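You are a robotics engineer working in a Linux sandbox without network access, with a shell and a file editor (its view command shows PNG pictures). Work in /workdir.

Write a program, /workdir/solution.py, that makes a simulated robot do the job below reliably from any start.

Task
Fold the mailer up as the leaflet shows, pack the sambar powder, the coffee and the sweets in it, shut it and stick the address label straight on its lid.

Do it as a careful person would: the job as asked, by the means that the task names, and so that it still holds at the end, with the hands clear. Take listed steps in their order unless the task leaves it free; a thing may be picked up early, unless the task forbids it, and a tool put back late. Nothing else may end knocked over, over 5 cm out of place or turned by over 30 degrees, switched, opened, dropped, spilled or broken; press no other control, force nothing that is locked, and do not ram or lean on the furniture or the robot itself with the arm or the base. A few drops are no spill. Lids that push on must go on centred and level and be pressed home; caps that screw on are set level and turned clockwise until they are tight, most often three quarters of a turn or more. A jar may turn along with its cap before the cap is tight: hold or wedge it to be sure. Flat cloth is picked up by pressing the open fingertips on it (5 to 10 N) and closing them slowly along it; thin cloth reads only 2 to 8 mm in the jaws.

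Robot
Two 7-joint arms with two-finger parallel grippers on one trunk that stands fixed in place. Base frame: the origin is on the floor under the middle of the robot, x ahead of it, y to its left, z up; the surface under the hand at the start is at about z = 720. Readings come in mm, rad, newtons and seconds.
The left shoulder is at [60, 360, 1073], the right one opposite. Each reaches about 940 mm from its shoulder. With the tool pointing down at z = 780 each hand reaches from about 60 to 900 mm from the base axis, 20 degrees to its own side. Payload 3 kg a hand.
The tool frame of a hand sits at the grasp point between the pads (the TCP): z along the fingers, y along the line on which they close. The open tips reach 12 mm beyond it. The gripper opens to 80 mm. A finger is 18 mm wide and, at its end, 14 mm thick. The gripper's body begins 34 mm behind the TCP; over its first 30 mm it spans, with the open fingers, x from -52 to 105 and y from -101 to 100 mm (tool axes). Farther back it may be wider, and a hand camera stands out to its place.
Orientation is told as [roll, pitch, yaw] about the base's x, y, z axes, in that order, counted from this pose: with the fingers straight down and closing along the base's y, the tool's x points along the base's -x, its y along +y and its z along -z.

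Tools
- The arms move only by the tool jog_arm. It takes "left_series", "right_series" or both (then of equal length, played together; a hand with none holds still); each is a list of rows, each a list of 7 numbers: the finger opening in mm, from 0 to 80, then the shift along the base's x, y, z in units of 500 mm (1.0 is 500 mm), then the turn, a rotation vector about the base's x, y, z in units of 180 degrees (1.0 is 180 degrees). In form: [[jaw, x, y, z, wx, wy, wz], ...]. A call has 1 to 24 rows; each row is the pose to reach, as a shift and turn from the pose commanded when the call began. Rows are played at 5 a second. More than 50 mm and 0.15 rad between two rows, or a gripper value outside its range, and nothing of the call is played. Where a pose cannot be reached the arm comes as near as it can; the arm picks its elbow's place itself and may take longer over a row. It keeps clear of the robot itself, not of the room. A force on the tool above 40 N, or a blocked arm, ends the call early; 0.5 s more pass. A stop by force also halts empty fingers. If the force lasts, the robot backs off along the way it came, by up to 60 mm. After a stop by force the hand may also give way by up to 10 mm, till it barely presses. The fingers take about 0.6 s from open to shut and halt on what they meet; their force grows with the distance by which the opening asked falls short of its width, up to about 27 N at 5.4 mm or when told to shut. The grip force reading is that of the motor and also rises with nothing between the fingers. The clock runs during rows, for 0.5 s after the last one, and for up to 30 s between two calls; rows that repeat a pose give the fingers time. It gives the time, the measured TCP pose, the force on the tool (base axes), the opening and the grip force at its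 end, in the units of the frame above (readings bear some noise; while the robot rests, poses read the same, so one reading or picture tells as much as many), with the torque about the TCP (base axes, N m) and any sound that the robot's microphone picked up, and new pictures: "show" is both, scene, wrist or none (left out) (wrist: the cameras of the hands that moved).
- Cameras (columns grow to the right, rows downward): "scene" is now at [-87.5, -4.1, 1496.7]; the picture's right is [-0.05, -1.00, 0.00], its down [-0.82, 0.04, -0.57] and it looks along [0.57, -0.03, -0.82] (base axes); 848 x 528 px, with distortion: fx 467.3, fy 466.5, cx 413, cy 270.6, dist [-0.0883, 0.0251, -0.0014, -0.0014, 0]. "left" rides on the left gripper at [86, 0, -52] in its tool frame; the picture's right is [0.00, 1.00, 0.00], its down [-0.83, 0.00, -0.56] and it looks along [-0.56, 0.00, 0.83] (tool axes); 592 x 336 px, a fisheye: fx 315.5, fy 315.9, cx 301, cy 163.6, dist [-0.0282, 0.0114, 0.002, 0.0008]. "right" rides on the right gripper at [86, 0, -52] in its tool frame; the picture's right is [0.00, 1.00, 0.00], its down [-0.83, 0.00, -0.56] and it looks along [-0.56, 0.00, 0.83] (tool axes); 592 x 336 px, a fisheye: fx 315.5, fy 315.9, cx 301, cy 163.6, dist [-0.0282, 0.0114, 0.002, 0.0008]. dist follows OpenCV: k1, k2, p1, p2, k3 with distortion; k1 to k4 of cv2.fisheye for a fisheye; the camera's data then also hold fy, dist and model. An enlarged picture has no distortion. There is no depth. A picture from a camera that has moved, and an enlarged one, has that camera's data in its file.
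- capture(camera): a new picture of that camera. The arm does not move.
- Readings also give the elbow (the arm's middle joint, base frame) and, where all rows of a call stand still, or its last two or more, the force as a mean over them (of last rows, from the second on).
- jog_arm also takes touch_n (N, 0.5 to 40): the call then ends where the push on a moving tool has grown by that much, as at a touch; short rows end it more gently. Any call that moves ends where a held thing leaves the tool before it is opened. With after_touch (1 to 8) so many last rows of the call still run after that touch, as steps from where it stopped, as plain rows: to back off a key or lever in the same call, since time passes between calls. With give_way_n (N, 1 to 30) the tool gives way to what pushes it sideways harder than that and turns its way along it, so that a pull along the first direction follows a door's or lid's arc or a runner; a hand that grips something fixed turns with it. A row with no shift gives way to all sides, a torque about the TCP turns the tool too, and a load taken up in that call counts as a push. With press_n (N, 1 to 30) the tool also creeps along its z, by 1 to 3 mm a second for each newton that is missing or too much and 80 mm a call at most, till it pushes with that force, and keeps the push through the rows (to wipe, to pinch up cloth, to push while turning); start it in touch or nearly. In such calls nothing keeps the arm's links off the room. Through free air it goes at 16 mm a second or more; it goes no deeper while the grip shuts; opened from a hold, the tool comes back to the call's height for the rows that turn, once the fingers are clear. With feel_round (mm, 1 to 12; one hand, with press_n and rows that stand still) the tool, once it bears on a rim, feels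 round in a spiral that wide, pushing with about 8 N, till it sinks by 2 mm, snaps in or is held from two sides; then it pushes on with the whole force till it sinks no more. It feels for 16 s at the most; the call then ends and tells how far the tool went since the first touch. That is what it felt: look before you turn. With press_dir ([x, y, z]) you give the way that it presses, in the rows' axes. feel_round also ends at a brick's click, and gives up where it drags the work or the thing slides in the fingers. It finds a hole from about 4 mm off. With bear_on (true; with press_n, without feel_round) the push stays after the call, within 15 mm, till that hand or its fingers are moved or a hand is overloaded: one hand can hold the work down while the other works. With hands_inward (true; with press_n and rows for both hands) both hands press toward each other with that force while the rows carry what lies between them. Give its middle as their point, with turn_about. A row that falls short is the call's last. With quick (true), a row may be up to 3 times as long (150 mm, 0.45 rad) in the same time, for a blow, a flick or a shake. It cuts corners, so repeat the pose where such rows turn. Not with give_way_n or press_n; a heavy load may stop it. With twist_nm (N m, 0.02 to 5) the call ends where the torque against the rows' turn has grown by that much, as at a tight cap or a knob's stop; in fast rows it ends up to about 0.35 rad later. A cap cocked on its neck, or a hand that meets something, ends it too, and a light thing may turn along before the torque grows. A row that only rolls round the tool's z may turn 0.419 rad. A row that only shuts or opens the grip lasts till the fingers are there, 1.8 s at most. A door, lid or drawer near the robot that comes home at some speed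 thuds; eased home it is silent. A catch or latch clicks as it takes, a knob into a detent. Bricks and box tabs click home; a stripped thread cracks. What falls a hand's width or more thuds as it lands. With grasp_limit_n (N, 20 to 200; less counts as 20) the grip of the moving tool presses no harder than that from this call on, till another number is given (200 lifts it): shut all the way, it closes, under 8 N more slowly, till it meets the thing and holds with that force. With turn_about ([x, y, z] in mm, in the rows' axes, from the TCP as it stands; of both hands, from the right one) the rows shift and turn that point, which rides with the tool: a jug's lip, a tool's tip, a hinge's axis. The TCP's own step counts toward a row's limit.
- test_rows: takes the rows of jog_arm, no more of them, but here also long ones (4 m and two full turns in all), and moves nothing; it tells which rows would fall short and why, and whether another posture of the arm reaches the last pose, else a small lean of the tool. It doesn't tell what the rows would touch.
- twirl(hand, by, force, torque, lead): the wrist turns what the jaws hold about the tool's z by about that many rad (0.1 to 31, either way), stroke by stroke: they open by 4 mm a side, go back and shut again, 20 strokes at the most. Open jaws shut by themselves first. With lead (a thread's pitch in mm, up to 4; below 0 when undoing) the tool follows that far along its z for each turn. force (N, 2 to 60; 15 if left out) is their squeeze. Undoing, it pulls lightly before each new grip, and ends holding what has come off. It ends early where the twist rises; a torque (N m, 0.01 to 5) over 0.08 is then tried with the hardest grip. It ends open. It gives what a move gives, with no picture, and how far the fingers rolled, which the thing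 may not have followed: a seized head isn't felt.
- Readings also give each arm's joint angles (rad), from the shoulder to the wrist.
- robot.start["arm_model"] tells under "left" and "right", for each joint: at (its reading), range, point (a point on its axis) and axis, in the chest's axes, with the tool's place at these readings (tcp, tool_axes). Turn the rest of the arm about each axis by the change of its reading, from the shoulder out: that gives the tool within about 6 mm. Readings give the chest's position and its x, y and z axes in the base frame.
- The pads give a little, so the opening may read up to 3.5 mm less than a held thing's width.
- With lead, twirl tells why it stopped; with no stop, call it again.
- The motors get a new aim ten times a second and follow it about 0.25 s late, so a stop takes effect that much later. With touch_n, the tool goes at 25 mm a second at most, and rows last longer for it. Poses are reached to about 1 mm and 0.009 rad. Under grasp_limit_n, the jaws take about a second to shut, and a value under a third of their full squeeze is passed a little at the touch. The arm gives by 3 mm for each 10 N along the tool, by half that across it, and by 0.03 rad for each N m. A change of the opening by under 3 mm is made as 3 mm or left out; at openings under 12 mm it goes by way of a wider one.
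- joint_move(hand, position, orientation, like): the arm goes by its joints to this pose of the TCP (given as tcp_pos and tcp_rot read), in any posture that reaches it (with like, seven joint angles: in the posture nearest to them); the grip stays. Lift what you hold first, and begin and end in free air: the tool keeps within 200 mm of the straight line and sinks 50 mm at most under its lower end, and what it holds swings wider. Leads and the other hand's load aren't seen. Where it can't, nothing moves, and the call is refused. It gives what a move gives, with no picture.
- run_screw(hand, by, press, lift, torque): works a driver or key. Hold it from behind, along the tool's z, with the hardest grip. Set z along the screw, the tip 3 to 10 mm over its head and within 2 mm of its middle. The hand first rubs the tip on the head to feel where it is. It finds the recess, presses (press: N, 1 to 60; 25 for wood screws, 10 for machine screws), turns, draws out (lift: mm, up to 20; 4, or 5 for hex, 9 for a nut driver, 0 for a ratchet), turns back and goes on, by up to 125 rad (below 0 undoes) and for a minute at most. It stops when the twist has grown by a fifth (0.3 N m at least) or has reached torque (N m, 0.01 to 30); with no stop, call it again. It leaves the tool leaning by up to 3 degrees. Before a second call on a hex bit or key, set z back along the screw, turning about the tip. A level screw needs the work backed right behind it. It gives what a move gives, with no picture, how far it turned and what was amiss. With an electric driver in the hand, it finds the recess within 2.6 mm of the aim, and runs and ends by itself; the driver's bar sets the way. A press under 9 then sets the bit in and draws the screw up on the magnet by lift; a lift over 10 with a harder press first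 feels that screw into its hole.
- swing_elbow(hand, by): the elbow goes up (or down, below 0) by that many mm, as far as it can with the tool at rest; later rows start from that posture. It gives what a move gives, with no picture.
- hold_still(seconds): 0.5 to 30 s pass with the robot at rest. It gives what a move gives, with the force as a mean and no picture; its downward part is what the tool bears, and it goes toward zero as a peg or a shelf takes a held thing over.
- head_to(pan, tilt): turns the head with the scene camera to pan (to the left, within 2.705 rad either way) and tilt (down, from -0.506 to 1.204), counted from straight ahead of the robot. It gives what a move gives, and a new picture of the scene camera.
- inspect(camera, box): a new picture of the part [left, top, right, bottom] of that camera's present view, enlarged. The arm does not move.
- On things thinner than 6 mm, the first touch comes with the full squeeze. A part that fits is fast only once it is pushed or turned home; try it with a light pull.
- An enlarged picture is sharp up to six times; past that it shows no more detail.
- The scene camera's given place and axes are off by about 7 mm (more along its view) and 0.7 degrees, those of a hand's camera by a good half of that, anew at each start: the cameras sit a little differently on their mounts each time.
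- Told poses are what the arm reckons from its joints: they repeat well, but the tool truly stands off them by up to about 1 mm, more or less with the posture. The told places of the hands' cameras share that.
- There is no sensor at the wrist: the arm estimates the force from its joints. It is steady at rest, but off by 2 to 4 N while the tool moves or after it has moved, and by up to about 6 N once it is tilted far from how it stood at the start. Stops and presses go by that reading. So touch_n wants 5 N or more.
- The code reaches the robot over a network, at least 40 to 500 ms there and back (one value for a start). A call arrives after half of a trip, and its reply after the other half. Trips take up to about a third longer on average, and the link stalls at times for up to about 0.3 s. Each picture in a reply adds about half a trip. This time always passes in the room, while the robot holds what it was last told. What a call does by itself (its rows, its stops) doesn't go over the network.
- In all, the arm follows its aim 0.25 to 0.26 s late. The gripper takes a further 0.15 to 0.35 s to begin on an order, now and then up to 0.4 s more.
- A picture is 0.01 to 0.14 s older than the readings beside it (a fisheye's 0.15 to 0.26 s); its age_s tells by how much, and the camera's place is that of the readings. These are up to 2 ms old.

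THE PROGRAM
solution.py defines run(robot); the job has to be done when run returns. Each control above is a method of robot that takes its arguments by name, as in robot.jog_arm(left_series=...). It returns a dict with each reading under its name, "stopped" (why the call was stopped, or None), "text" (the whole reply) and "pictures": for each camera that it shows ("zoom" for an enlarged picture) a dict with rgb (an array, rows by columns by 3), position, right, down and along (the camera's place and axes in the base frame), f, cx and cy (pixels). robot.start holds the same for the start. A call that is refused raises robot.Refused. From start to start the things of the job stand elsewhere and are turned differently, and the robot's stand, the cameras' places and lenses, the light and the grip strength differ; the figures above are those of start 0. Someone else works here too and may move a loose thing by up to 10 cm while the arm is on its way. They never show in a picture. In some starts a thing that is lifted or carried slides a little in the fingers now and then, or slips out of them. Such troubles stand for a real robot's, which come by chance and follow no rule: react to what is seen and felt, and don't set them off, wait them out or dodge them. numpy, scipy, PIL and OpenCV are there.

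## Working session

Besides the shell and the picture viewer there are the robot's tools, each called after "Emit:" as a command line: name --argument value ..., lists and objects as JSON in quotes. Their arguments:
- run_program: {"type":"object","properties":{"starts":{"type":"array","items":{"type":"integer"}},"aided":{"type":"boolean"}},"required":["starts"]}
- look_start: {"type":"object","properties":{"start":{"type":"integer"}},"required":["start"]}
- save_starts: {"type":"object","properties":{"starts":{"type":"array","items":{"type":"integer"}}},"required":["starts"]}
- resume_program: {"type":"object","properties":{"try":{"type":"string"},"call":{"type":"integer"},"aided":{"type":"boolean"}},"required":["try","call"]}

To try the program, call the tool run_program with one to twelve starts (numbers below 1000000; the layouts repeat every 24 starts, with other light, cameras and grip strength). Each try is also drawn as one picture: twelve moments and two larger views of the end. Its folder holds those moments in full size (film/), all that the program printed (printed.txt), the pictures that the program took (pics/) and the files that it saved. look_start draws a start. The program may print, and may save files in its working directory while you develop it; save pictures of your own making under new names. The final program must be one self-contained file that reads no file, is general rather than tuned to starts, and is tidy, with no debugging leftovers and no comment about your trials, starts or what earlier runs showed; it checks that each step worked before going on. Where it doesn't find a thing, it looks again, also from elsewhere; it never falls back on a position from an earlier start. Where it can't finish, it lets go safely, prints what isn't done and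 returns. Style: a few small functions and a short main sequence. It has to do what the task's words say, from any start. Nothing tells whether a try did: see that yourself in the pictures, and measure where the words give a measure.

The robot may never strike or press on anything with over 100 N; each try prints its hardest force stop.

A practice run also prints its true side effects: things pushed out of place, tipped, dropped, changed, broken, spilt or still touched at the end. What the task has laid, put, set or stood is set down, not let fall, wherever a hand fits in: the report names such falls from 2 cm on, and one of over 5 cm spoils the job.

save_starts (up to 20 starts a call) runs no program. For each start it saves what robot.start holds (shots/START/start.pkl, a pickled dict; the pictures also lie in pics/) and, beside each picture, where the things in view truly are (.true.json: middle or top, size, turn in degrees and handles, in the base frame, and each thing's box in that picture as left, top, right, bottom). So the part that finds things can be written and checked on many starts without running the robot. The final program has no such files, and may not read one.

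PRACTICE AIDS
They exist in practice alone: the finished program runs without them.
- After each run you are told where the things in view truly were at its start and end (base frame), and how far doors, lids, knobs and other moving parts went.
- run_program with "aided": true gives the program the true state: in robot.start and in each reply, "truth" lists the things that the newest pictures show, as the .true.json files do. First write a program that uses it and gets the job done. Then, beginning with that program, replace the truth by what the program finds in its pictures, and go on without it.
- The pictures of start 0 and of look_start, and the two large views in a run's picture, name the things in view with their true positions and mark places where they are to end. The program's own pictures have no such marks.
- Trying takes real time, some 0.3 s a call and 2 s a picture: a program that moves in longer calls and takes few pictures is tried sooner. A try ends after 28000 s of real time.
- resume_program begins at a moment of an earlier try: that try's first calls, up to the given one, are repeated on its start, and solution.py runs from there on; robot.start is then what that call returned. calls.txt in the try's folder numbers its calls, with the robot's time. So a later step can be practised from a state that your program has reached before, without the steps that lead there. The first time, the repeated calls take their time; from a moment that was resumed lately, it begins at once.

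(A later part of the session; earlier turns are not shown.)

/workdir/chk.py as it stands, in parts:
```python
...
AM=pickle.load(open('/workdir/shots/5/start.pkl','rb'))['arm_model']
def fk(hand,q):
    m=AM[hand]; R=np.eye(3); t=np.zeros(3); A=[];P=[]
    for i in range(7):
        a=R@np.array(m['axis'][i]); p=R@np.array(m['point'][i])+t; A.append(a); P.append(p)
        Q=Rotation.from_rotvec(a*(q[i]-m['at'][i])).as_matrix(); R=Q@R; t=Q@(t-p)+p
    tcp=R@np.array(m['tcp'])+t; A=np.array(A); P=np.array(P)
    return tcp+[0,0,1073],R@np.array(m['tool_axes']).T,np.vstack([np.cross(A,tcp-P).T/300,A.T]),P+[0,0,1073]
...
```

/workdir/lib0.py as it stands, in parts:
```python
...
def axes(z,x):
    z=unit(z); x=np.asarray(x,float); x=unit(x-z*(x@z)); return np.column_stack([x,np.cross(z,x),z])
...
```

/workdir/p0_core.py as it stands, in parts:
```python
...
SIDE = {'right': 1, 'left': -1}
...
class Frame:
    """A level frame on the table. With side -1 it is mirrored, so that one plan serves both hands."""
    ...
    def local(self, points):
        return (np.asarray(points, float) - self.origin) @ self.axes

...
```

Emit:
run_program --starts '[29,24,26,27]' --aided true

```text
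start 29: the program ran to its end; ended at 251 s after 140 calls; force stops 0; side effects: none; picture: runs/070_start29/film.png
truly, at the start (base frame, mm): mailer middle [489.0, -22.0, 721.0], turned -83.0 degrees; sambar powder middle [494.0, 397.0, 738.0], turned -135.0 degrees; mailer inside top [493.0, -22.0, 723.0], turned -83.0 degrees; coffee middle [558.0, 342.0, 738.0], turned -131.0 degrees; sweets middle [623.0, 287.0, 738.0], turned -127.0 degrees; address label middle [505.0, -467.0, 795.0], turned -46.0 degrees; mailer right back ear middle [590.0, -124.0, 721.0], turned to 0.0 degrees (shut 90.0, open 0.0); mailer right wall top middle [510.0, -187.0, 721.0], turned to 0.0 degrees (shut 90.0, open 0.0); mailer right outer wall middle [505.0, -149.0, 721.0], turned to -0.0 degrees (shut 90.0, open 0.0); mailer right inner wall middle [515.0, -224.0, 721.0], turned to 0.0 degrees (shut 90.0, open 0.0); mailer right lid wing middle [677.0, -107.0, 721.0], turned to 0.0 degrees (shut 90.0, open 0.0); mailer back wall middle [577.0, -11.0, 721.0], turned to -0.0 degrees (shut 90.0, open 0.0); mailer right front ear middle [417.0, -146.0, 721.0], turned to -0.0 degrees (shut 90.0, open 0.0); mailer lid middle [663.0, 0.0, 721.0], turned to -0.0 degrees (shut 90.0, open 0.0); mailer left inner wall middle [464.0, 179.0, 721.0], turned to 0.0 degrees (shut 90.0, open 0.0); mailer front wall middle [402.0, -34.0, 721.0], turned to 0.0 degrees (shut 90.0, open 0.0)
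truly, at the end (base frame, mm): mailer middle [461.0, -51.0, 721.0], turned -90.0 degrees; sambar powder middle [494.0, 397.0, 738.0], turned -135.0 degrees; mailer inside top [465.0, -51.0, 723.0], turned -90.0 degrees; coffee middle [558.0, 342.0, 738.0], turned -131.0 degrees; sweets middle [623.0, 287.0, 738.0], turned -127.0 degrees; address label middle [505.0, -467.0, 795.0], turned -46.0 degrees; mailer left lid wing middle [526.0, 57.0, 842.0], turned to 1.2 degrees (shut 90.0, open 0.0); mailer left front ear middle [400.0, 63.0, 754.0], turned to 0.0 degrees (shut 90.0, open 0.0); mailer left back ear middle [504.0, 59.0, 756.0], turned to 35.0 degrees (shut 90.0, open 0.0); mailer lid middle [527.0, -51.0, 842.0], turned to 0.5 degrees (shut 90.0, open 0.0); mailer tuck flap middle [534.0, -51.0, 925.0], turned to 0.8 degrees (shut 90.0, open 0.0); mailer left outer wall middle [461.0, 77.0, 722.0], turned to 0.0 degrees (shut 90.0, open 0.0); mailer right lid wing middle [527.0, -158.0, 842.0], turned to 0.0 degrees (shut 90.0, open 0.0); mailer left wall top middle [461.0, 115.0, 722.0], turned to -0.3 degrees (shut 90.0, open 0.0); mailer front wall middle [400.0, -51.0, 755.0], turned to 78.6 degrees (shut 90.0, open 0.0); mailer right inner wall middle [460.0, -254.0, 722.0], turned to -0.0 degrees (shut 90.0, open 0.0)
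truly, parts that move: mailer right back ear turns from 90 (shut) to 0 (open) degrees: 0 at the start, -18.5 to 0 on the way, -6.9 at the end; mailer right wall top turns from 90 (shut) to 0 (open) degrees: 0 at the start, 0 to 0.1 on the way, 0 at the end; mailer right outer wall turns from 90 (shut) to 0 (open) degrees: -0 at the start, -0 to 0.2 on the way, 0.1 at the end; mailer right inner wall turns from 90 (shut) to 0 (open) degrees: 0 at the start, 0 to 0 on the way, -0 at the end; mailer right lid wing turns from 90 (shut) to 0 (open) degrees: 0 at the start, 0 to 0 on the way, 0 at the end; mailer back wall turns from 90 (shut) to 0 (open) degrees: -0 at the start, -0 to 144.5 on the way, 84.1 at the end; mailer right front ear turns from 90 (shut) to 0 (open) degrees: -0 at the start, -0 to -0 on the way, 0 at the end; mailer lid turns from 90 (shut) to 0 (open) degrees: -0 at the start, -0 to 10.8 on the way, 0.5 at the end

start 24: the program ran to its end; ended at 214 s after 123 calls; force stops 0; side effects: none; picture: runs/070_start24/film.png
truly, at the start (base frame, mm): mailer middle [494.0, -84.0, 721.0], turned -129.0 degrees; sambar powder middle [461.0, 183.0, 738.0], turned 35.0 degrees; mailer inside top [497.0, -86.0, 723.0], turned -129.0 degrees; coffee middle [407.0, 249.0, 738.0], turned 39.0 degrees; sweets middle [354.0, 314.0, 738.0], turned 43.0 degrees; address label middle [454.0, -413.0, 795.0], turned -104.0 degrees; parcel goods board middle [407.0, 249.0, 724.0], turned 39.0 degrees; mailer lid middle [630.0, -195.0, 721.0], turned to -0.0 degrees (shut 90.0, open 0.0); mailer back wall middle [562.0, -140.0, 721.0], turned to -0.0 degrees (shut 90.0, open 0.0); mailer right lid wing middle [561.0, -278.0, 721.0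], turned to 0.0 degrees (shut 90.0, open 0.0); mailer tuck flap middle [694.0, -247.0, 721.0], turned to -0.0 degrees (shut 90.0, open 0.0); mailer right back ear middle [489.0, -227.0, 721.0], turned to 0.0 degrees (shut 90.0, open 0.0); mailer left lid wing middle [697.0, -111.0, 721.0], turned to 0.0 degrees (shut 90.0, open 0.0); mailer left front ear middle [498.0, 60.0, 721.0], turned to -0.0 degrees (shut 90.0, open 0.0); mailer left back ear middle [633.0, -50.0, 721.0], turned to 0.0 degrees (shut 90.0, open 0.0); mailer left inner wall middle [622.0, 74.0, 721.0], turned to 0.0 degrees (shut 90.0, open 0.0)
truly, at the end (base frame, mm): mailer middle [520.0, -89.0, 721.0], turned -107.0 degrees; sambar powder middle [461.0, 183.0, 738.0], turned 35.0 degrees; mailer inside top [523.0, -90.0, 723.0], turned -107.0 degrees; coffee middle [407.0, 249.0, 738.0], turned 39.0 degrees; sweets middle [354.0, 314.0, 738.0], turned 43.0 degrees; address label middle [454.0, -413.0, 795.0], turned -104.0 degrees; mailer left lid wing middle [611.0, -5.0, 842.0], turned to 1.2 degrees (shut 90.0, open 0.0); mailer right lid wing middle [548.0, -211.0, 842.0], turned to 0.0 degrees (shut 90.0, open 0.0); mailer left inner wall middle [579.0, 105.0, 722.0], turned to 0.2 degrees (shut 90.0, open 0.0); mailer right inner wall middle [460.0, -283.0, 722.0], turned to 0.2 degrees (shut 90.0, open 0.0); mailer left front ear middle [494.0, 38.0, 754.0], turned to 0.0 degrees (shut 90.0, open 0.0); mailer right front ear middle [428.0, -180.0, 754.0], turned to 0.0 degrees (shut 90.0, open 0.0); mailer left wall top middle [568.0, 69.0, 722.0], turned to -0.3 degrees (shut 90.0, open 0.0); mailer right wall top middle [471.0, -248.0, 722.0], turned to 0.2 degrees (shut 90.0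, open 0.0); label feeder middle [494.0, -423.0, 757.0], turned -104.0 degrees; mailer left back ear middle [610.0, 2.0, 754.0], turned to -7.8 degrees (shut 90.0, open 0.0)
truly, parts that move: mailer lid turns from 90 (shut) to 0 (open) degrees: -0 at the start, -0 to 10.8 on the way, 1.4 at the end; mailer back wall turns from 90 (shut) to 0 (open) degrees: -0 at the start, -0 to 145 on the way, 85.1 at the end; mailer right lid wing turns from 90 (shut) to 0 (open) degrees: 0 at the start, 0 to 0 on the way, 0 at the end; mailer tuck flap turns from 90 (shut) to 0 (open) degrees: -0 at the start, -0 to 2.3 on the way, 0.8 at the end; mailer right back ear turns from 90 (shut) to 0 (open) degrees: 0 at the start, -19.9 to 0 on the way, -7.8 at the end; mailer left lid wing turns from 90 (shut) to 0 (open) degrees: 0 at the start, 0 to 1.3 on the way, 1.2 at the end; mailer left front ear turns from 90 (shut) to 0 (open) degrees: -0 at the start, -0 to 0.1 on the way, 0 at the end; mailer left back ear turns from 90 (shut) to 0 (open) degrees: 0 at the start, -19.9 to 1.2 on the way, -7.8 at the end

start 26: the program ran to its end; ended at 182 s after 106 calls; force stops 0; side effects: none; picture: runs/070_start26/film.png
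truly, at the start (base frame, mm): mailer middle [481.0, 63.0, 721.0], turned -83.0 degrees; sambar powder middle [364.0, 361.0, 738.0], turned 4.0 degrees; mailer inside top [485.0, 63.0, 723.0], turned -83.0 degrees; coffee middle [353.0, 446.0, 738.0], turned 8.0 degrees; sweets middle [342.0, 530.0, 738.0], turned 12.0 degrees; address label middle [490.0, -301.0, 795.0], turned -78.0 degrees; mailer right lid wing middle [667.0, -24.0, 721.0], turned to 0.0 degrees (shut 90.0, open 0.0); mailer right back ear middle [581.0, -40.0, 721.0], turned to 0.0 degrees (shut 90.0, open 0.0); mailer lid middle [655.0, 83.0, 721.0], turned to -0.0 degrees (shut 90.0, open 0.0); mailer back wall middle [569.0, 73.0, 721.0], turned to -0.0 degrees (shut 90.0, open 0.0); mailer right outer wall middle [496.0, -64.0, 721.0], turned to -0.0 degrees (shut 90.0, open 0.0); parcel goods board middle [353.0, 446.0, 724.0], turned 8.0 degrees; mailer right wall top middle [500.0, -102.0, 721.0], turned to 0.0 degrees (shut 90.0, open 0.0); mailer tuck flap middle [738.0, 92.0, 721.0], turned to -0.0 degrees (shut 90.0, open 0.0); mailer right inner wall middle [504.0, -139.0, 721.0], turned to 0.0 degrees (shut 90.0, open 0.0); mailer left lid wing middle [643.0, 190.0, 721.0], turned to 0.0 degrees (shut 90.0, open 0.0)
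truly, at the end (base frame, mm): mailer middle [473.0, 42.0, 722.0], turned -88.0 degrees; sambar powder middle [364.0, 361.0, 738.0], turned 4.0 degrees; mailer inside top [477.0, 42.0, 723.0], turned -88.0 degrees; coffee middle [353.0, 446.0, 738.0], turned 8.0 degrees; sweets middle [342.0, 530.0, 738.0], turned 12.0 degrees; address label middle [490.0, -301.0, 795.0], turned -78.0 degrees; mailer tuck flap middle [632.0, 49.0, 897.0], turned to 1.4 degrees (shut 90.0, open 0.0); mailer lid middle [590.0, 47.0, 825.0], turned to 1.0 degrees (shut 90.0, open 0.0); mailer right lid wing middle [595.0, -60.0, 825.0], turned to 0.0 degrees (shut 90.0, open 0.0); mailer left inner wall middle [464.0, 245.0, 721.0], turned to 0.2 degrees (shut 90.0, open 0.0); mailer left front ear middle [406.0, 153.0, 754.0], turned to 0.0 degrees (shut 90.0, open 0.0); mailer left wall top middle [466.0, 208.0, 722.0], turned to -0.3 degrees (shut 90.0, open 0.0); mailer left lid wing middle [585.0, 155.0, 825.0], turned to 1.2 degrees (shut 90.0, open 0.0); mailer left outer wall middle [468.0, 170.0, 722.0], turned to 0.0 degrees (shut 90.0, open 0.0); mailer left back ear middle [539.0, 159.0, 750.0], turned to 1.3 degrees (shut 90.0, open 0.0); mailer back wall middle [545.0, 45.0, 751.0], turned to 58.1 degrees (shut 90.0, open 0.0)
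truly, parts that move: mailer right lid wing turns from 90 (shut) to 0 (open) degrees: 0 at the start, 0 to 0 on the way, 0 at the end; mailer right back ear turns from 90 (shut) to 0 (open) degrees: 0 at the start, 0 to 0 on the way, 0 at the end; mailer lid turns from 90 (shut) to 0 (open) degrees: -0 at the start, -0 to 10.3 on the way, 1 at the end; mailer back wall turns from 90 (shut) to 0 (open) degrees: -0 at the start, -0 to 68 on the way, 58.1 at the end; mailer right outer wall turns from 90 (shut) to 0 (open) degrees: -0 at the start, -0 to 0.1 on the way, 0.1 at the end; mailer right wall top turns from 90 (shut) to 0 (open) degrees: 0 at the start, 0 to 0.1 on the way, 0.1 at the end; mailer tuck flap turns from 90 (shut) to 0 (open) degrees: -0 at the start, -0 to 2.3 on the way, 1.4 at the end; mailer right inner wall turns from 90 (shut) to 0 (open) degrees: 0 at the start, 0 to 0 on the way, -0 at the end

start 27: the program ran to its end; ended at 48 s after 37 calls; force stops 1, the hardest at 70 N; side effects: none; picture: runs/070_start27/film.png
truly, at the start (base frame, mm): mailer middle [375.0, 193.0, 721.0], turned -90.0 degrees; sambar powder middle [432.0, 492.0, 738.0], turned -36.0 degrees; mailer inside top [379.0, 193.0, 723.0], turned -90.0 degrees; coffee middle [478.0, 563.0, 738.0], turned -32.0 degrees; sweets middle [524.0, 635.0, 738.0], turned -28.0 degrees; address label middle [338.0, -176.0, 795.0], turned -120.0 degrees; mailer right back ear middle [463.0, 80.0, 721.0], turned to 0.0 degrees (shut 90.0, open 0.0); mailer right lid wing middle [551.0, 87.0, 721.0], turned to 0.0 degrees (shut 90.0, open 0.0); mailer right outer wall middle [376.0, 65.0, 721.0], turned to -0.0 degrees (shut 90.0, open 0.0);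 mailer right wall top middle [376.0, 27.0, 721.0], turned to 0.0 degrees (shut 90.0, open 0.0); mailer right inner wall middle [376.0, -10.0, 721.0], turned to 0.0 degrees (shut 90.0, open 0.0); mailer back wall middle [463.0, 194.0, 721.0], turned to -0.0 degrees (shut 90.0, open 0.0); mailer lid middle [550.0, 195.0, 721.0], turned to -0.0 degrees (shut 90.0, open 0.0); mailer right front ear middle [288.0, 79.0, 721.0], turned to -0.0 degrees (shut 90.0, open 0.0); parcel goods board middle [478.0, 563.0, 724.0], turned -32.0 degrees; mailer tuck flap middle [633.0, 195.0, 721.0], turned to -0.0 degrees (shut 90.0, open 0.0)
truly, at the end (base frame, mm): mailer middle [381.0, 188.0, 722.0], turned -89.0 degrees; sambar powder middle [432.0, 492.0, 738.0], turned -36.0 degrees; mailer inside top [385.0, 188.0, 723.0], turned -89.0 degrees; coffee middle [478.0, 563.0, 738.0], turned -32.0 degrees; sweets middle [524.0, 635.0, 738.0], turned -28.0 degrees; address label middle [338.0, -176.0, 795.0], turned -120.0 degrees; mailer right inner wall middle [385.0, -15.0, 722.0], turned to 0.0 degrees (shut 90.0, open 0.0); mailer left inner wall middle [377.0, 391.0, 722.0], turned to 0.0 degrees (shut 90.0, open 0.0); mailer right wall top middle [384.0, 22.0, 722.0], turned to 0.1 degrees (shut 90.0, open 0.0); mailer left wall top middle [378.0, 353.0, 722.0], turned to 0.3 degrees (shut 90.0, open 0.0); mailer right outer wall middle [384.0, 60.0, 722.0], turned to 0.0 degrees (shut 90.0, open 0.0); mailer left outer wall middle [379.0, 316.0, 721.0], turned to -0.0 degrees (shut 90.0, open 0.0); label feeder middle [373.0, -196.0, 757.0], turned -120.0 degrees; mailer right front ear middle [296.0, 72.0, 722.0], turned to 0.0 degrees (shut 90.0, open 0.0); mailer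 left front ear middle [292.0, 300.0, 722.0], turned to 0.1 degrees (shut 90.0, open 0.0); mailer right back ear middle [471.0, 75.0, 722.0], turned to 0.0 degrees (shut 90.0, open 0.0)
truly, parts that move: mailer right back ear turns from 90 (shut) to 0 (open) degrees: 0 at the start, 0 to 0 on the way, 0 at the end; mailer right lid wing turns from 90 (shut) to 0 (open) degrees: 0 at the start, 0 to 0 on the way, 0 at the end; mailer right outer wall turns from 90 (shut) to 0 (open) degrees: -0 at the start, -0 to -0 on the way, 0 at the end; mailer right wall top turns from 90 (shut) to 0 (open) degrees: 0 at the start, 0 to 0.1 on the way, 0.1 at the end; mailer right inner wall turns from 90 (shut) to 0 (open) degrees: 0 at the start, 0 to 0 on the way, 0 at the end; mailer back wall turns from 90 (shut) to 0 (open) degrees: -0 at the start, -0 to -0 on the way, -0 at the end; mailer lid turns from 90 (shut) to 0 (open) degrees: -0 at the start, -0 to -0 on the way, -0 at the end; mailer right front ear turns from 90 (shut) to 0 (open) degrees: -0 at the start, -0 to -0 on the way, 0 at the end
```

```bash
cd /workdir; ./lg 070
```

```text
== 070_start24
## 0 find the blank @2
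## 1 make room round it @26
[31]  t=25 Q0.97 M(494 -84 -129)
[40]  t=43 Q0.96 M(516 -88 -109)
## 2 fold the front wall @40
[45] f t=43 Q0.95 M(517 -88 -109)
[51] ?f t=54 Q0.91 M(517 -89 -109)
[60] ?f t=72 Q0.74 M(521 -90 -108) f=28
[70] ?f t=99 Q0.93 M(521 -91 -107) f=78 rq2=-0.8,q5=-0.9
## 3 fold the back wall @70
[75] b t=99 Q0.93 M(521 -91 -107) rq2=-0.8,q5=-0.9
[82] ?f t=115 Q0.91 M(521 -91 -107) f=90 rq2=-0.8,q5=-0.9
[102] ?b t=159 Q0.79 M(519 -89 -107) f=78 b=56 l=4 t=3 RBE=-3 LBE=3 LW=5 rq2=-1.0,q5=-0.6
[113] ?b t=194 Q0.84 M(520 -89 -107) b=85 t=-1 RBE=-8 LBE=-8 LW=0 rq2=-0.6,q5=-0.6
## 4 fold the left side @113
[118] LBE,LFE,LO,LT t=194 Q0.85 M(520 -89 -107) rq2=-0.6,q5=-0.6
  [119] || right SHORT: row 10 (row 10: the arm would meet the robot's body; short by 7.0 mm and 0.087 rad)
  [119] >> Could not fold the left side: a pose is out of reach
GAVE UP
== 070_start26
## 0 find the blank @2
## 1 make room round it @26
[31]  t=27 Q0.96 M(482 63 -83)
[40]  t=45 Q0.94 M(471 42 -89)
## 2 fold the front wall @40
[45] f t=45 Q0.94 M(471 42 -89)
[51] ?f t=58 Q0.94 M(471 42 -89)
[60] ?f t=76 Q0.75 M(477 42 -88) f=28 LFE=-4
[70] ?f t=103 Q0.96 M(475 41 -88) f=75 LFE=-0
## 3 fold the back wall @70
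[75] b t=103 Q0.95 M(475 41 -87)
[82] ?f t=120 Q0.90 M(476 42 -87) f=90
[102] ?b t=167 Q0.82 M(473 42 -88) f=76 b=57 t=8/1 RBE=-4 LW=5
  [103] || right SHORT: row 4 (row 4: the arm is stretched; short by 15.0 mm and 0.052 rad)
  [103] >> Could not fold the back wall: a pose is out of reach
  [104] || right SHORT: row 1 (row 1: the arm is stretched; short by 8.0 mm and 0.0 rad)
GAVE UP
== 070_start27
## 0 find the blank @2
## 1 make room round it @26
[31]  t=25 Q0.97 M(375 193 -90)
  [33] STOP stopped in row 3 (left hand): the force on the tool passed its limit at 70 N (the readings are from after the 
  [33] >> Could not make room round it: stopped in row 3 (left hand): the force on the tool passed its limit at 70 N (the readings are from after the stop); the commanded pose is now the measured one
GAVE UP
== 070_start29
## 0 find the blank @2
## 1 make room round it @26
[31]  t=26 Q0.97 M(489 -22 -83)
[40]  t=45 Q0.91 M(471 -1 -89)
## 2 fold the front wall @40
[45] f t=45 Q0.87 M(471 -1 -89)
[51] ?f t=57 Q0.90 M(471 -1 -89)
[60] ?f t=75 Q0.70 M(475 -2 -89) f=28 LFE=-3
[70] ?f t=103 Q0.91 M(474 -1 -89) f=79 LFE=-0
## 3 fold the back wall @70
[75] b t=103 Q0.91 M(474 -1 -89)
[82] ?f t=119 Q0.85 M(473 -2 -89) f=91
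[102] ?b t=165 Q0.82 M(470 2 -89) ERR(0.8 1.2 -0.1) f=79 b=56 t=5 LW=5
[113] ?b t=201 Q0.87 M(470 2 -89) b=85 t=1 RBE=-8 LBE=-8 LW=0
## 4 fold the left side @113
[118] LBE,LFE,LO,LT t=201 Q0.88 M(470 2 -89)
[125] ?f t=218 Q0.77 M(469 1 -89) f=91 b=81 RW=-11/0
[133] ?f t=227 Q0.82 M(460 -50 -90) ERR(1.1 1.0 0.1) RW=-7/0 LT=-3
  [135] || left SHORT: row 13 (row 13: the arm would meet the other arm; short by 7.0 mm and 0.105 rad)
  [135] >> Could not fold the left side: a pose is out of reach
  [137] || left SHORT: row 2 (row 2: the arm would meet the other arm; short by 36.0 mm and 0.0 rad)
GAVE UP
```

```bash
cd /workdir && cat jq.py; cat chk.py; python3 - <<'E'
import json,numpy as np
np.set_printoptions(precision=2,suppress=True,linewidth=200)
for r in ('070_start24','070_start26'):
    print(r); last=None
    for l in open(f'runs/{r}/states.txt'):
        s=json.loads(l); q=np.array(s['q']['right'])
        if last is None or np.abs(q-last).max()>0.35: print(s['n'],np.array(s['right'][0]).round(),q,np.array(s['elbow']['right']).round()); last=q
E
tail -6 runs/070_start27/calls.txt | cut -c1-400
```

```text
import sys,json,glob,numpy as np
d=glob.glob('/workdir/runs/'+sys.argv[1]+'*')[0]; h=sys.argv[2]; last=None
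for l in open(d+'/states.txt'):
    s=json.loads(l); q=np.round(s['q'][h],2)
    if last is None or abs(q-last).max()>float(sys.argv[3] if len(sys.argv)>3 else 0.15): print(s['n'],q,np.round(s['elbow'][h]),np.round(s[h][0])); last=q
"""offline clearance + arm checks"""
exec(open('/workdir/p0_core.py').read()); exec(open('/workdir/p1_model.py').read())
import pickle
_S={}
for n,(par,pt,ax,ol) in PANELS.items():
    ol=np.array(ol,float); P=[]
    for a,b in zip(ol,np.roll(ol,-1,0)): P+=list(np.linspace(a,b,int(np.linalg.norm(b-a)/1.5)+2))
    lo,hi=ol.min(0),ol.max(0)
    P+=[(u,v) for u in np.arange(lo[0],hi[0],3) for v in np.arange(lo[1],hi[1],3) if cv2.pointPolygonTest(ol.astype(np.float32),(float(u),float(v)),False)>0]
    _S[n]=np.c_[np.array(P),np.full(len(P),1.5)]
def sbox(q,lo,hi):
    d=np.maximum(np.array(lo)-q,q-np.array(hi)); return np.linalg.norm(np.maximum(d,0),axis=1)+np.minimum(d.max(1),0)
BOX={'palm':[((-21,-101,-60),(21,101,-34)),((-31,-101,-100),(31,101,-60))],'block':[((-52,-16,-82),(-28,16,-45))],'cam':[((75,-16,-85),(108,16,-50)),((25,-7,-85),(75,7,-58))]}
def sdf(q,j):
    o={k:np.min([sbox(q,*b) for b in B],0) for k,B in BOX.items()}
    for nm,s in(('fout',-1),('fin',1)):
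        y=s*q[:,1]-j/2; d=np.c_[np.abs(q[:,0])-9,np.maximum(-y,(y-13.5-0.31*(12.4-q[:,2]))*0.955),np.maximum(q[:,2]-12.4,-34-q[:,2])]
        o[nm]=np.linalg.norm(np.maximum(d,0),axis=1)+np.minimum(d.max(1),0)
    d=np.c_[np.hypot(q[:,0],q[:,1])-np.where(q[:,2]<-150,55,44),np.maximum(q[:,2]+100,-290-q[:,2])]
    o['wrist']=np.linalg.norm(np.maximum(d,0),axis=1)+np.minimum(d.max(1),0)
    return o
def hand_pts(j):
    P=[(x,y,z) for B in BOX.values() for lo,hi in B for x in(lo[0],hi[0]) for y in(lo[1],hi[1]) for z in(lo[2],hi[2])]
    return np.array(P,float)
F0=Frame(0,0,0)
def clear(w,folds,T=None,lim=10,F=F0,label=''):
    """w: world waypoint in frame F; T: extra (R,t) on the mailer"""
    po=panel_poses(folds); out=[]
    for n in PANELS:
        R,t=po[n]; P=_S[n]@R.T+t
        if T: P=P@T[0].T+T[1]
        q=(F.world(P)-w.p)@w.R
        for k,d in sdf(q,w.jaw).items():
            if d.min()-1.5<lim: out.append((d.min()-1.5,k,n))
    H=F.local(hand_pts(w.jaw)@w.R.T+w.p); low=H[H[:,2]<80]
    print(label,f'zmin {H[:,2].min():.0f} umax(z<80) {low[:,0].max() if len(low) else 0:.0f} |',', '.join(f'{k}-{n.replace("right ","R").replace("left ","L")} {d:.0f}' for d,k,n in sorted(out)))
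AM=pickle.load(open('/workdir/shots/5/start.pkl','rb'))['arm_model']
def fk(hand,q):
    m=AM[hand]; R=np.eye(3); t=np.zeros(3); A=[];P=[]
    for i in range(7):
        a=R@np.array(m['axis'][i]); p=R@np.array(m['point'][i])+t; A.append(a); P.append(p)
        Q=Rotation.from_rotvec(a*(q[i]-m['at'][i])).as_matrix(); R=Q@R; t=Q@(t-p)+p
    tcp=R@np.array(m['tcp'])+t; A=np.array(A); P=np.array(P)
    return tcp+[0,0,1073],R@np.array(m['tool_axes']).T,np.vstack([np.cross(A,tcp-P).T/300,A.T]),P+[0,0,1073]
def ik(hand,w,q,n=30):
    rg=np.array(AM[hand]['range']); q=np.array(q,float)
    for i in range(n):
        p,R,J,_=fk(hand,q); e=np.r_[(w.p-p)/300,Rotation.from_matrix(w.R@R.T).as_rotvec()]
        if np.linalg.norm(e)<1e-3: break
        q=np.clip(q+J.T@np.linalg.solve(J@J.T+0.002*np.eye(6),e*min(1,0.2/np.linalg.norm(e))),rg[:,0],rg[:,1])
    return q,np.linalg.norm(e)*300
def kids(name):
    out=[name]
    for n,v in PANELS.items():
        if v[0] in out: out.append(n)
    return out
def settle(w,folds,name,hi,lo,T=None):
    for a in np.arange(hi,lo,-0.5):
        f=dict(folds); f[name]=a; po=panel_poses(f)
        P=np.vstack([_S[n]@po[n][0].T+po[n][1] for n in kids(name)])
        if T: P=P@T[0].T+T[1]
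        if min(d.min() for d in sdf((F0.world(P)-w.p)@w.R,w.jaw).values())<1.5: break
    return f,a
def cloud(folds):
    po=panel_poses(folds); return {n:F0.world(_S[n][::2]@po[n][0].T+po[n][1]) for n in PANELS}
def margin(w,C,push):
    """least clearance, not counting the pushing finger on its panel (which must not pierce it)"""
    A=np.vstack([P for n,P in C.items() if n!=push[1]]); q=(A-w.p)@w.R; q=q[np.abs(q[:,1])<130]
    m=min(d.min() for d in sdf(q,w.jaw).values())-1.5
    D=sdf((C[push[1]]-w.p)@w.R,w.jaw); pen=D.pop(push[0]).min()-1.5
    m=min(m,min(d.min() for k,d in D.items() if k[0]!='f')-1.5,F0.local(hand_pts(0)@w.R.T+w.p)[:,2].min()-10)
    return m,pen
070_start24
0 [ 605. -201. 1000.] [ 0.2   0.14  0.09  2.09 -0.01  0.92  0.29] [ 180. -328. 1375.]
3 [ 470. -327.  992.] [ 0.12 -0.3  -0.04  2.62 -0.01  0.83 -0.61] [  46. -365. 1399.]
4 [ 470. -327.  992.] [-1.8   0.84  1.94  2.55 -0.87  1.15  0.04] [  85. -588. 1306.]
12 [ 560. -240.  852.] [-1.07  0.99  1.32  2.25 -1.22  1.04 -1.  ] [ 262. -563. 1230.]
17 [ 480. -300.  902.] [-1.53  0.84  1.6   2.56 -1.09  0.99 -0.5 ] [ 152. -590. 1286.]
22 [ 510. -260.  862.] [-1.14  0.56  1.27  2.46 -0.91  0.71  1.03] [ 211. -499. 1327.]
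32 [ 415. -181.  731.] [-0.55  0.69  0.76  2.51 -1.39  0.46  1.7 ] [ 300. -441. 1279.]
33 [ 488. -211.  731.] [-0.65  0.78  0.79  2.37 -1.28  0.55  1.03] [ 305. -471. 1258.]
34 [ 488. -211.  841.] [-0.95  0.55  1.18  2.48 -0.93  0.65  0.81] [ 234. -473. 1326.]
35 [ 430. -309.  901.] [-1.91  0.73  1.66  2.83 -0.78  0.5   0.74] [  68. -582. 1312.]
52 [378. -93. 734.] [ 0.44  0.48  0.16  2.58 -0.39  0.12  1.73] [ 252. -255. 1316.]
61 [ 464. -124.  773.] [ 1.44  0.63 -0.84  2.57 -0.54 -0.13  1.62] [ 150. -139. 1296.]
64 [ 420. -304.  901.] [ 1.21 -0.81 -1.5   2.85 -0.93  0.53  0.9 ] [  58. -598. 1297.]
83 [ 695. -314.  899.] [ 2.01 -1.09 -1.91  1.95 -0.74  0.73  0.66] [ 255. -591. 1196.]
84 [ 752. -205.  791.] [ 2.27 -1.52 -2.    1.71 -0.54  0.42  0.29] [ 321. -555. 1052.]
89 [ 577. -169.  948.] [ 1.95 -1.13 -1.71  2.25 -0.58  0.72 -0.61] [ 244. -599. 1198.]
91 [ 696. -202.  886.] [ 2.17 -1.44 -1.86  1.74 -0.3   0.91 -0.58] [ 303. -577. 1092.]
95 [ 428. -103.  921.] [ 2.   -0.75 -1.58  2.57 -0.76  0.67 -0.22] [ 224. -523. 1304.]
97 [ 673. -178.  965.] [ 2.38 -1.   -1.86  1.66 -0.55  1.26 -0.64] [ 317. -496. 1222.]
106 [ 473. -342. 1002.] [ 1.29 -0.82 -1.18  2.53 -0.83  1.16 -0.6 ] [  75. -583. 1311.]
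108 [ 422. -305.  901.] [ 1.17 -0.63 -1.39  2.88 -0.62  0.41  0.68] [  67. -551. 1338.]
119 [ 355. -246.  868.] [ 1.23 -0.46 -1.3   3.03 -0.77  0.24 -0.34] [  95. -499. 1366.]
120 [ 349. -265.  935.] [ 0.99 -0.93 -1.11  3.03 -0.87  0.73 -0.28] [  -6. -594. 1290.]
121 [ 422. -305.  901.] [ 1.11 -0.52 -1.27  2.9  -0.34  0.37  0.48] [  70. -518. 1359.]
070_start26
0 [ 641.  -38. 1002.] [ 0.43  0.41  0.09  1.68 -0.04  1.05  0.53] [ 241. -269. 1329.]
3 [ 470. -240.  992.] [ 0.27 -0.25  0.02  2.57  0.    0.82 -0.42] [  60. -358. 1400.]
4 [ 470. -240.  992.] [-1.62  0.68  1.94  2.52 -0.74  1.05  0.14] [ 128. -539. 1338.]
12 [584. -57. 852.] [-0.5   0.97  1.15  1.93 -1.07  1.03 -0.85] [ 342. -427. 1224.]
17 [ 504. -117.  902.] [-0.85  0.68  1.36  2.31 -0.91  0.9  -0.27] [ 260. -467. 1308.]
22 [534. -77. 862.] [-0.42  0.59  0.95  2.17 -0.73  0.75  1.2 ] [ 284. -386. 1310.]
32 [496. -61. 731.] [-0.25  0.86  0.76  2.14 -1.12  0.62  0.79] [ 344. -374. 1233.]
35 [ 440. -195.  901.] [-1.46  0.64  1.57  2.73 -0.62  0.45  0.67] [ 163. -538. 1327.]
52 [342.  -9. 734.] [ 0.45  0.55  0.32  2.45 -0.62  0.24  1.75] [ 258. -237. 1302.]
61 [435.  -9. 773.] [ 1.48  0.64 -0.74  2.42 -0.77 -0.11  1.66] [ 137. -128. 1290.]
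64 [ 454. -193.  901.] [ 0.25 -0.05  0.1   2.65  0.77  0.54 -0.35] [ 123. -335. 1393.]
83 [ 714. -109.  899.] [ 0.21  0.63  0.08  1.67  0.65  0.83 -0.22] [ 305. -301. 1280.]
84 [731.  12. 791.] [ 0.13  1.07  0.34  1.33  0.99  0.79 -0.52] [ 368. -292. 1157.]
89 [554. -12. 948.] [-0.04  0.41  0.53  2.    0.69  0.93 -1.5 ] [ 252. -326. 1335.]
91 [677.  -3. 886.] [-0.02  0.96  0.45  1.34  0.72  1.24 -1.12] [ 363. -329. 1192.]
95 [391.  -0. 921.] [ 0.23  0.07  0.54  2.44  0.47  0.64 -1.2 ] [ 141. -298. 1383.]
97 [647.  11. 965.] [ 0.2   0.72  0.37  1.33  0.15  1.32 -1.11] [ 315. -277. 1259.]
103 [684.  29. 947.] [ 0.37  1.16  0.31  0.55  0.03  1.76 -1.04] [ 350. -220. 1126.]
32 37.6 s jog_arm
33 38.7 s jog_arm
34 40.3 s jog_arm
35 43.3 s jog_arm
36 44.9 s jog_arm
37 48.0 s jog_arm
```

View /workdir/runs/070_start27/film.png

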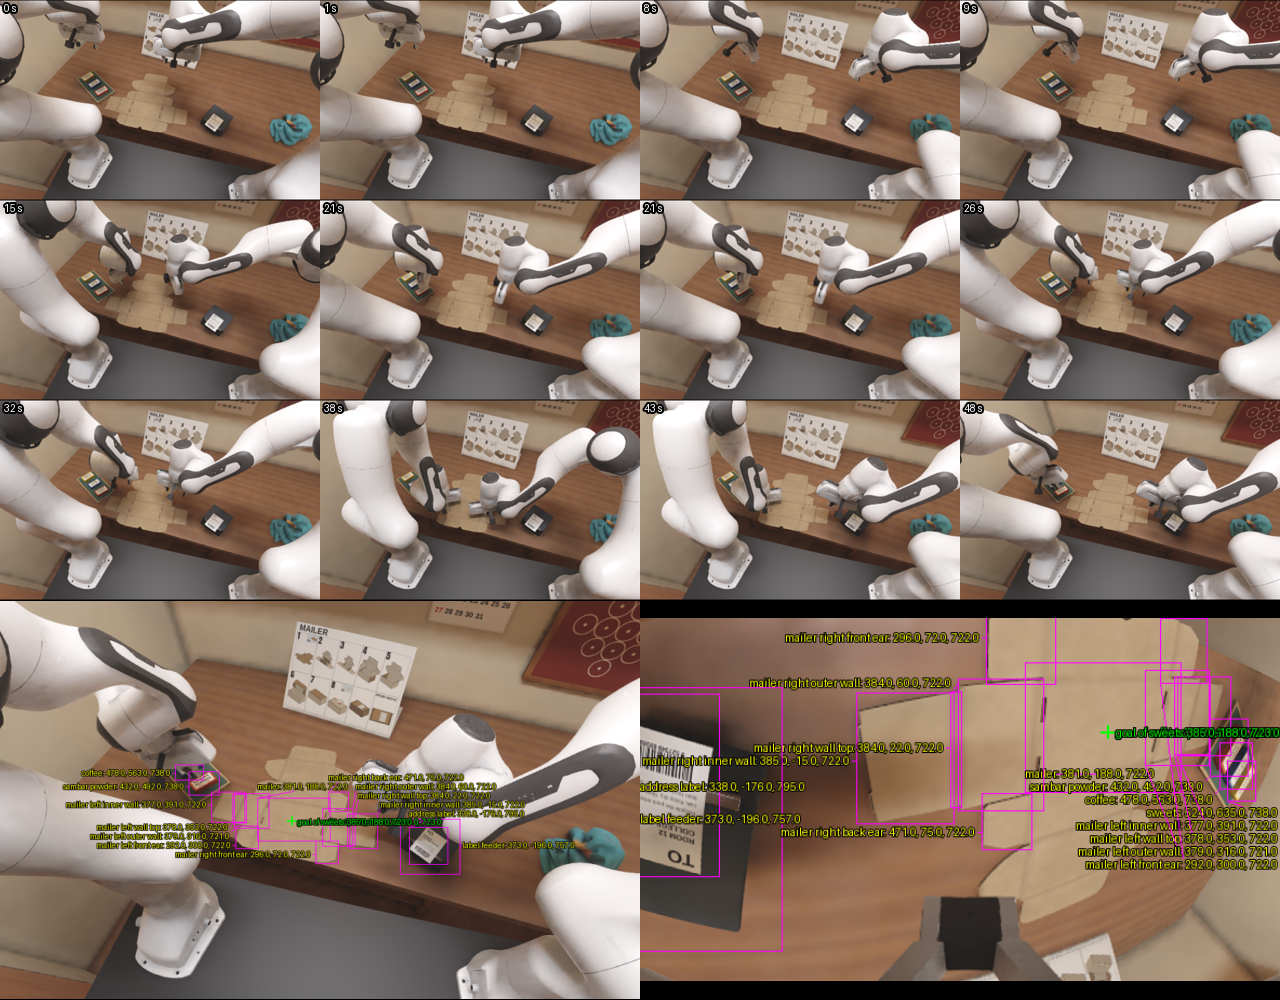

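```bash
cd /workdir && python3 jq.py 070_start27 left 0.1 | tail -6; python3 jq.py 070_start29 left 0.3 | tail -9;  python3 jq.py 070_start29 right 0.2 | tail -5; python3 jq.py 058 left 0.5; python3 jq.py 058 right 0.5; ls runs/070_start29/film; python3 - <<'E'
from chk import *
import json
np.set_printoptions(precision=2,suppress=True,linewidth=200)
print(np.array(AM['left']['range']).T)
S={s['n']:s for s in map(json.loads,open('runs/070_start29/states.txt'))}
s=S[135]; M=Frame(*s['extra']['M'])
for h in SIDE:
    p,R,J,P=fk(h,s['q'][h]); print(h,M.local(p).round(),(M.axes.T@R).T.ravel()); print(M.local(P[3:]).round())
E
```

```text
12 [ 0.08  0.09  0.01  2.65 -0.    0.41 -1.92] [ 170.  350. 1381.] [482. 322. 852.]
17 [-0.03 -0.29 -0.04  2.9  -0.02  0.53 -1.45] [  49.  363. 1399.] [402. 382. 902.]
22 [-0.17 -0.06  0.22  2.82  0.05  0.39  0.19] [ 122.  352. 1393.] [432. 342. 862.]
32 [ 0.18  0.4  -0.16  2.86 -0.49 -0.13  0.96] [ 258.  338. 1332.] [374. 318. 731.]
36 [-0.27  0.08  0.35  2.95 -0.22  0.12  0.73] [ 165.  360. 1382.] [378. 316. 805.]
37 [-0.1  -0.39 -0.31  2.96  0.36  0.74 -0.67] [  11.  381. 1395.] [343. 428. 901.]
76 [ 0.6   0.45  0.13  2.44  0.03  0.2  -0.87] [ 228.  233. 1323.] [419.  28. 771.]
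83 [-0.06  0.44  0.71  2.58  0.25  0.02 -1.23] [ 254.  318. 1332.] [419.  45. 805.]
85 [ 0.58  0.44  0.14  2.44  0.06  0.19 -0.89] [ 229.  235. 1323.] [419.  29. 772.]
87 [0.59 0.58 0.15 2.25 0.7  0.32 0.07] [ 254.  216. 1293.] [447.   9. 745.]
93 [ 0.2   0.51  0.24  2.51  0.6   0.08 -1.75] [ 276.  298. 1310.] [469. 188. 732.]
108 [ 0.21 -0.14  0.06  2.75  0.78  0.55 -0.4 ] [  97.  347. 1397.] [435. 236. 901.]
134 [ 0.25  0.52  0.25  2.32  1.5   0.46 -2.52] [ 274.  284. 1308.] [478.  91. 761.]
135 [ 0.62  0.54  0.09  2.15  2.72  0.11 -2.38] [ 244.  218. 1303.] [462.  35. 774.]
137 [ 0.45  0.18  0.35  2.4   2.23 -0.01 -1.82] [ 167.  277. 1370.] [438.  63. 886.]
106 [ 0.45 -0.18 -0.22  2.46 -0.05  0.86 -1.31] [  88. -366. 1398.] [ 505. -253. 1002.]
108 [ 0.5  -0.11 -0.25  2.72  0.7   0.55 -0.38] [ 109. -356. 1396.] [ 444. -233.  901.]
119 [ 0.86  0.43 -0.08  2.44  1.18  0.23 -1.94] [ 199. -207. 1326.] [417. -57. 771.]
139 [ 0.82  0.13 -0.16  2.67  0.93  0.29 -1.8 ] [ 153. -280. 1376.] [ 406. -125.  836.]
140 [ 0.39 -0.18 -0.28  2.79  0.65  0.58 -0.45] [  90. -372. 1398.] [ 430. -284.  901.]
149 [-0.56  0.94  0.98  2.37 -1.36  0.49 -0.2 ] [ 336.  450. 1222.] [423.  44. 768.]
152 [-1.32  0.38  1.6   2.58 -0.63  0.67  0.67] [ 168.  450. 1368.] [469. 214. 902.]
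163 [-0.67  1.17  0.9   2.25 -1.35  0.17 -0.3 ] [ 344.  503. 1149.] [486.  50. 762.]
164 [-0.46  1.4   1.22  2.11 -2.1   1.03  1.86] [ 378.  432. 1097.] [496. -56. 773.]
172 [-1.08  1.15  1.6   2.48 -1.29  1.26  1.36] [ 267.  576. 1204.] [441. 141. 902.]
177 [-1.08  1.43  1.14  2.42 -1.65  0.72  1.26] [ 277.  604. 1083.] [456. 110. 777.]
181 [-0.49  1.22  1.38  2.11 -1.35  1.24  1.55] [ 365.  430. 1167.] [456. -24. 852.]
184 [-1.23  1.35  1.43  2.53 -1.41  0.9   1.21] [ 240.  627. 1130.] [456. 132. 881.]
189 [-0.59  1.24  1.34  2.18 -1.42  1.2   1.53] [ 358.  462. 1159.] [458.  16. 822.]
198 [-1.09  1.17  1.6   2.48 -1.29  1.27  1.36] [ 268.  578. 1199.] [440. 143. 902.]
149 [-1.47  1.26  1.68  2.69 -1.34  1.34  1.33] [ 171. -649. 1176.] [ 413. -243.  902.]
153 [-0.9   1.4   1.21  2.45 -1.78  0.95  0.12] [ 317. -560. 1096.] [410. -69. 768.]
203 [-1.69  0.97  1.68  2.67 -1.19  1.09  0.93] [ 111. -624. 1258.] [ 440. -318.  902.]
00_0s.png
01_10s.png
02_28s.png
03_40s.png
04_57s.png
05_78s.png
06_103s.png
07_125s.png
08_154s.png
09_176s.png
10_217s.png
11_251s.png
[[-2.86 -1.73 -2.86  0.1  -2.86 -0.58 -3.65]
 [ 2.86  1.73  2.86  3.04  2.86  3.12  2.08]]
right [ 58. -52.  51.] [ 0.97  0.   -0.26  0.   -1.   -0.   -0.26  0.   -0.97]
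[[ 178. -259.  616.]
 [  68. -128.  262.]
 [  68. -128.  262.]
 [  84.  -53.  147.]]
left [-85.   1.  54.] [-0.25 -0.85 -0.47 -0.88  0.4  -0.26  0.41  0.35 -0.84]
[[-268. -217.  583.]
 [-100.  -41.  274.]
 [-100.  -41.  274.]
 [-125.  -34.  138.]]
```

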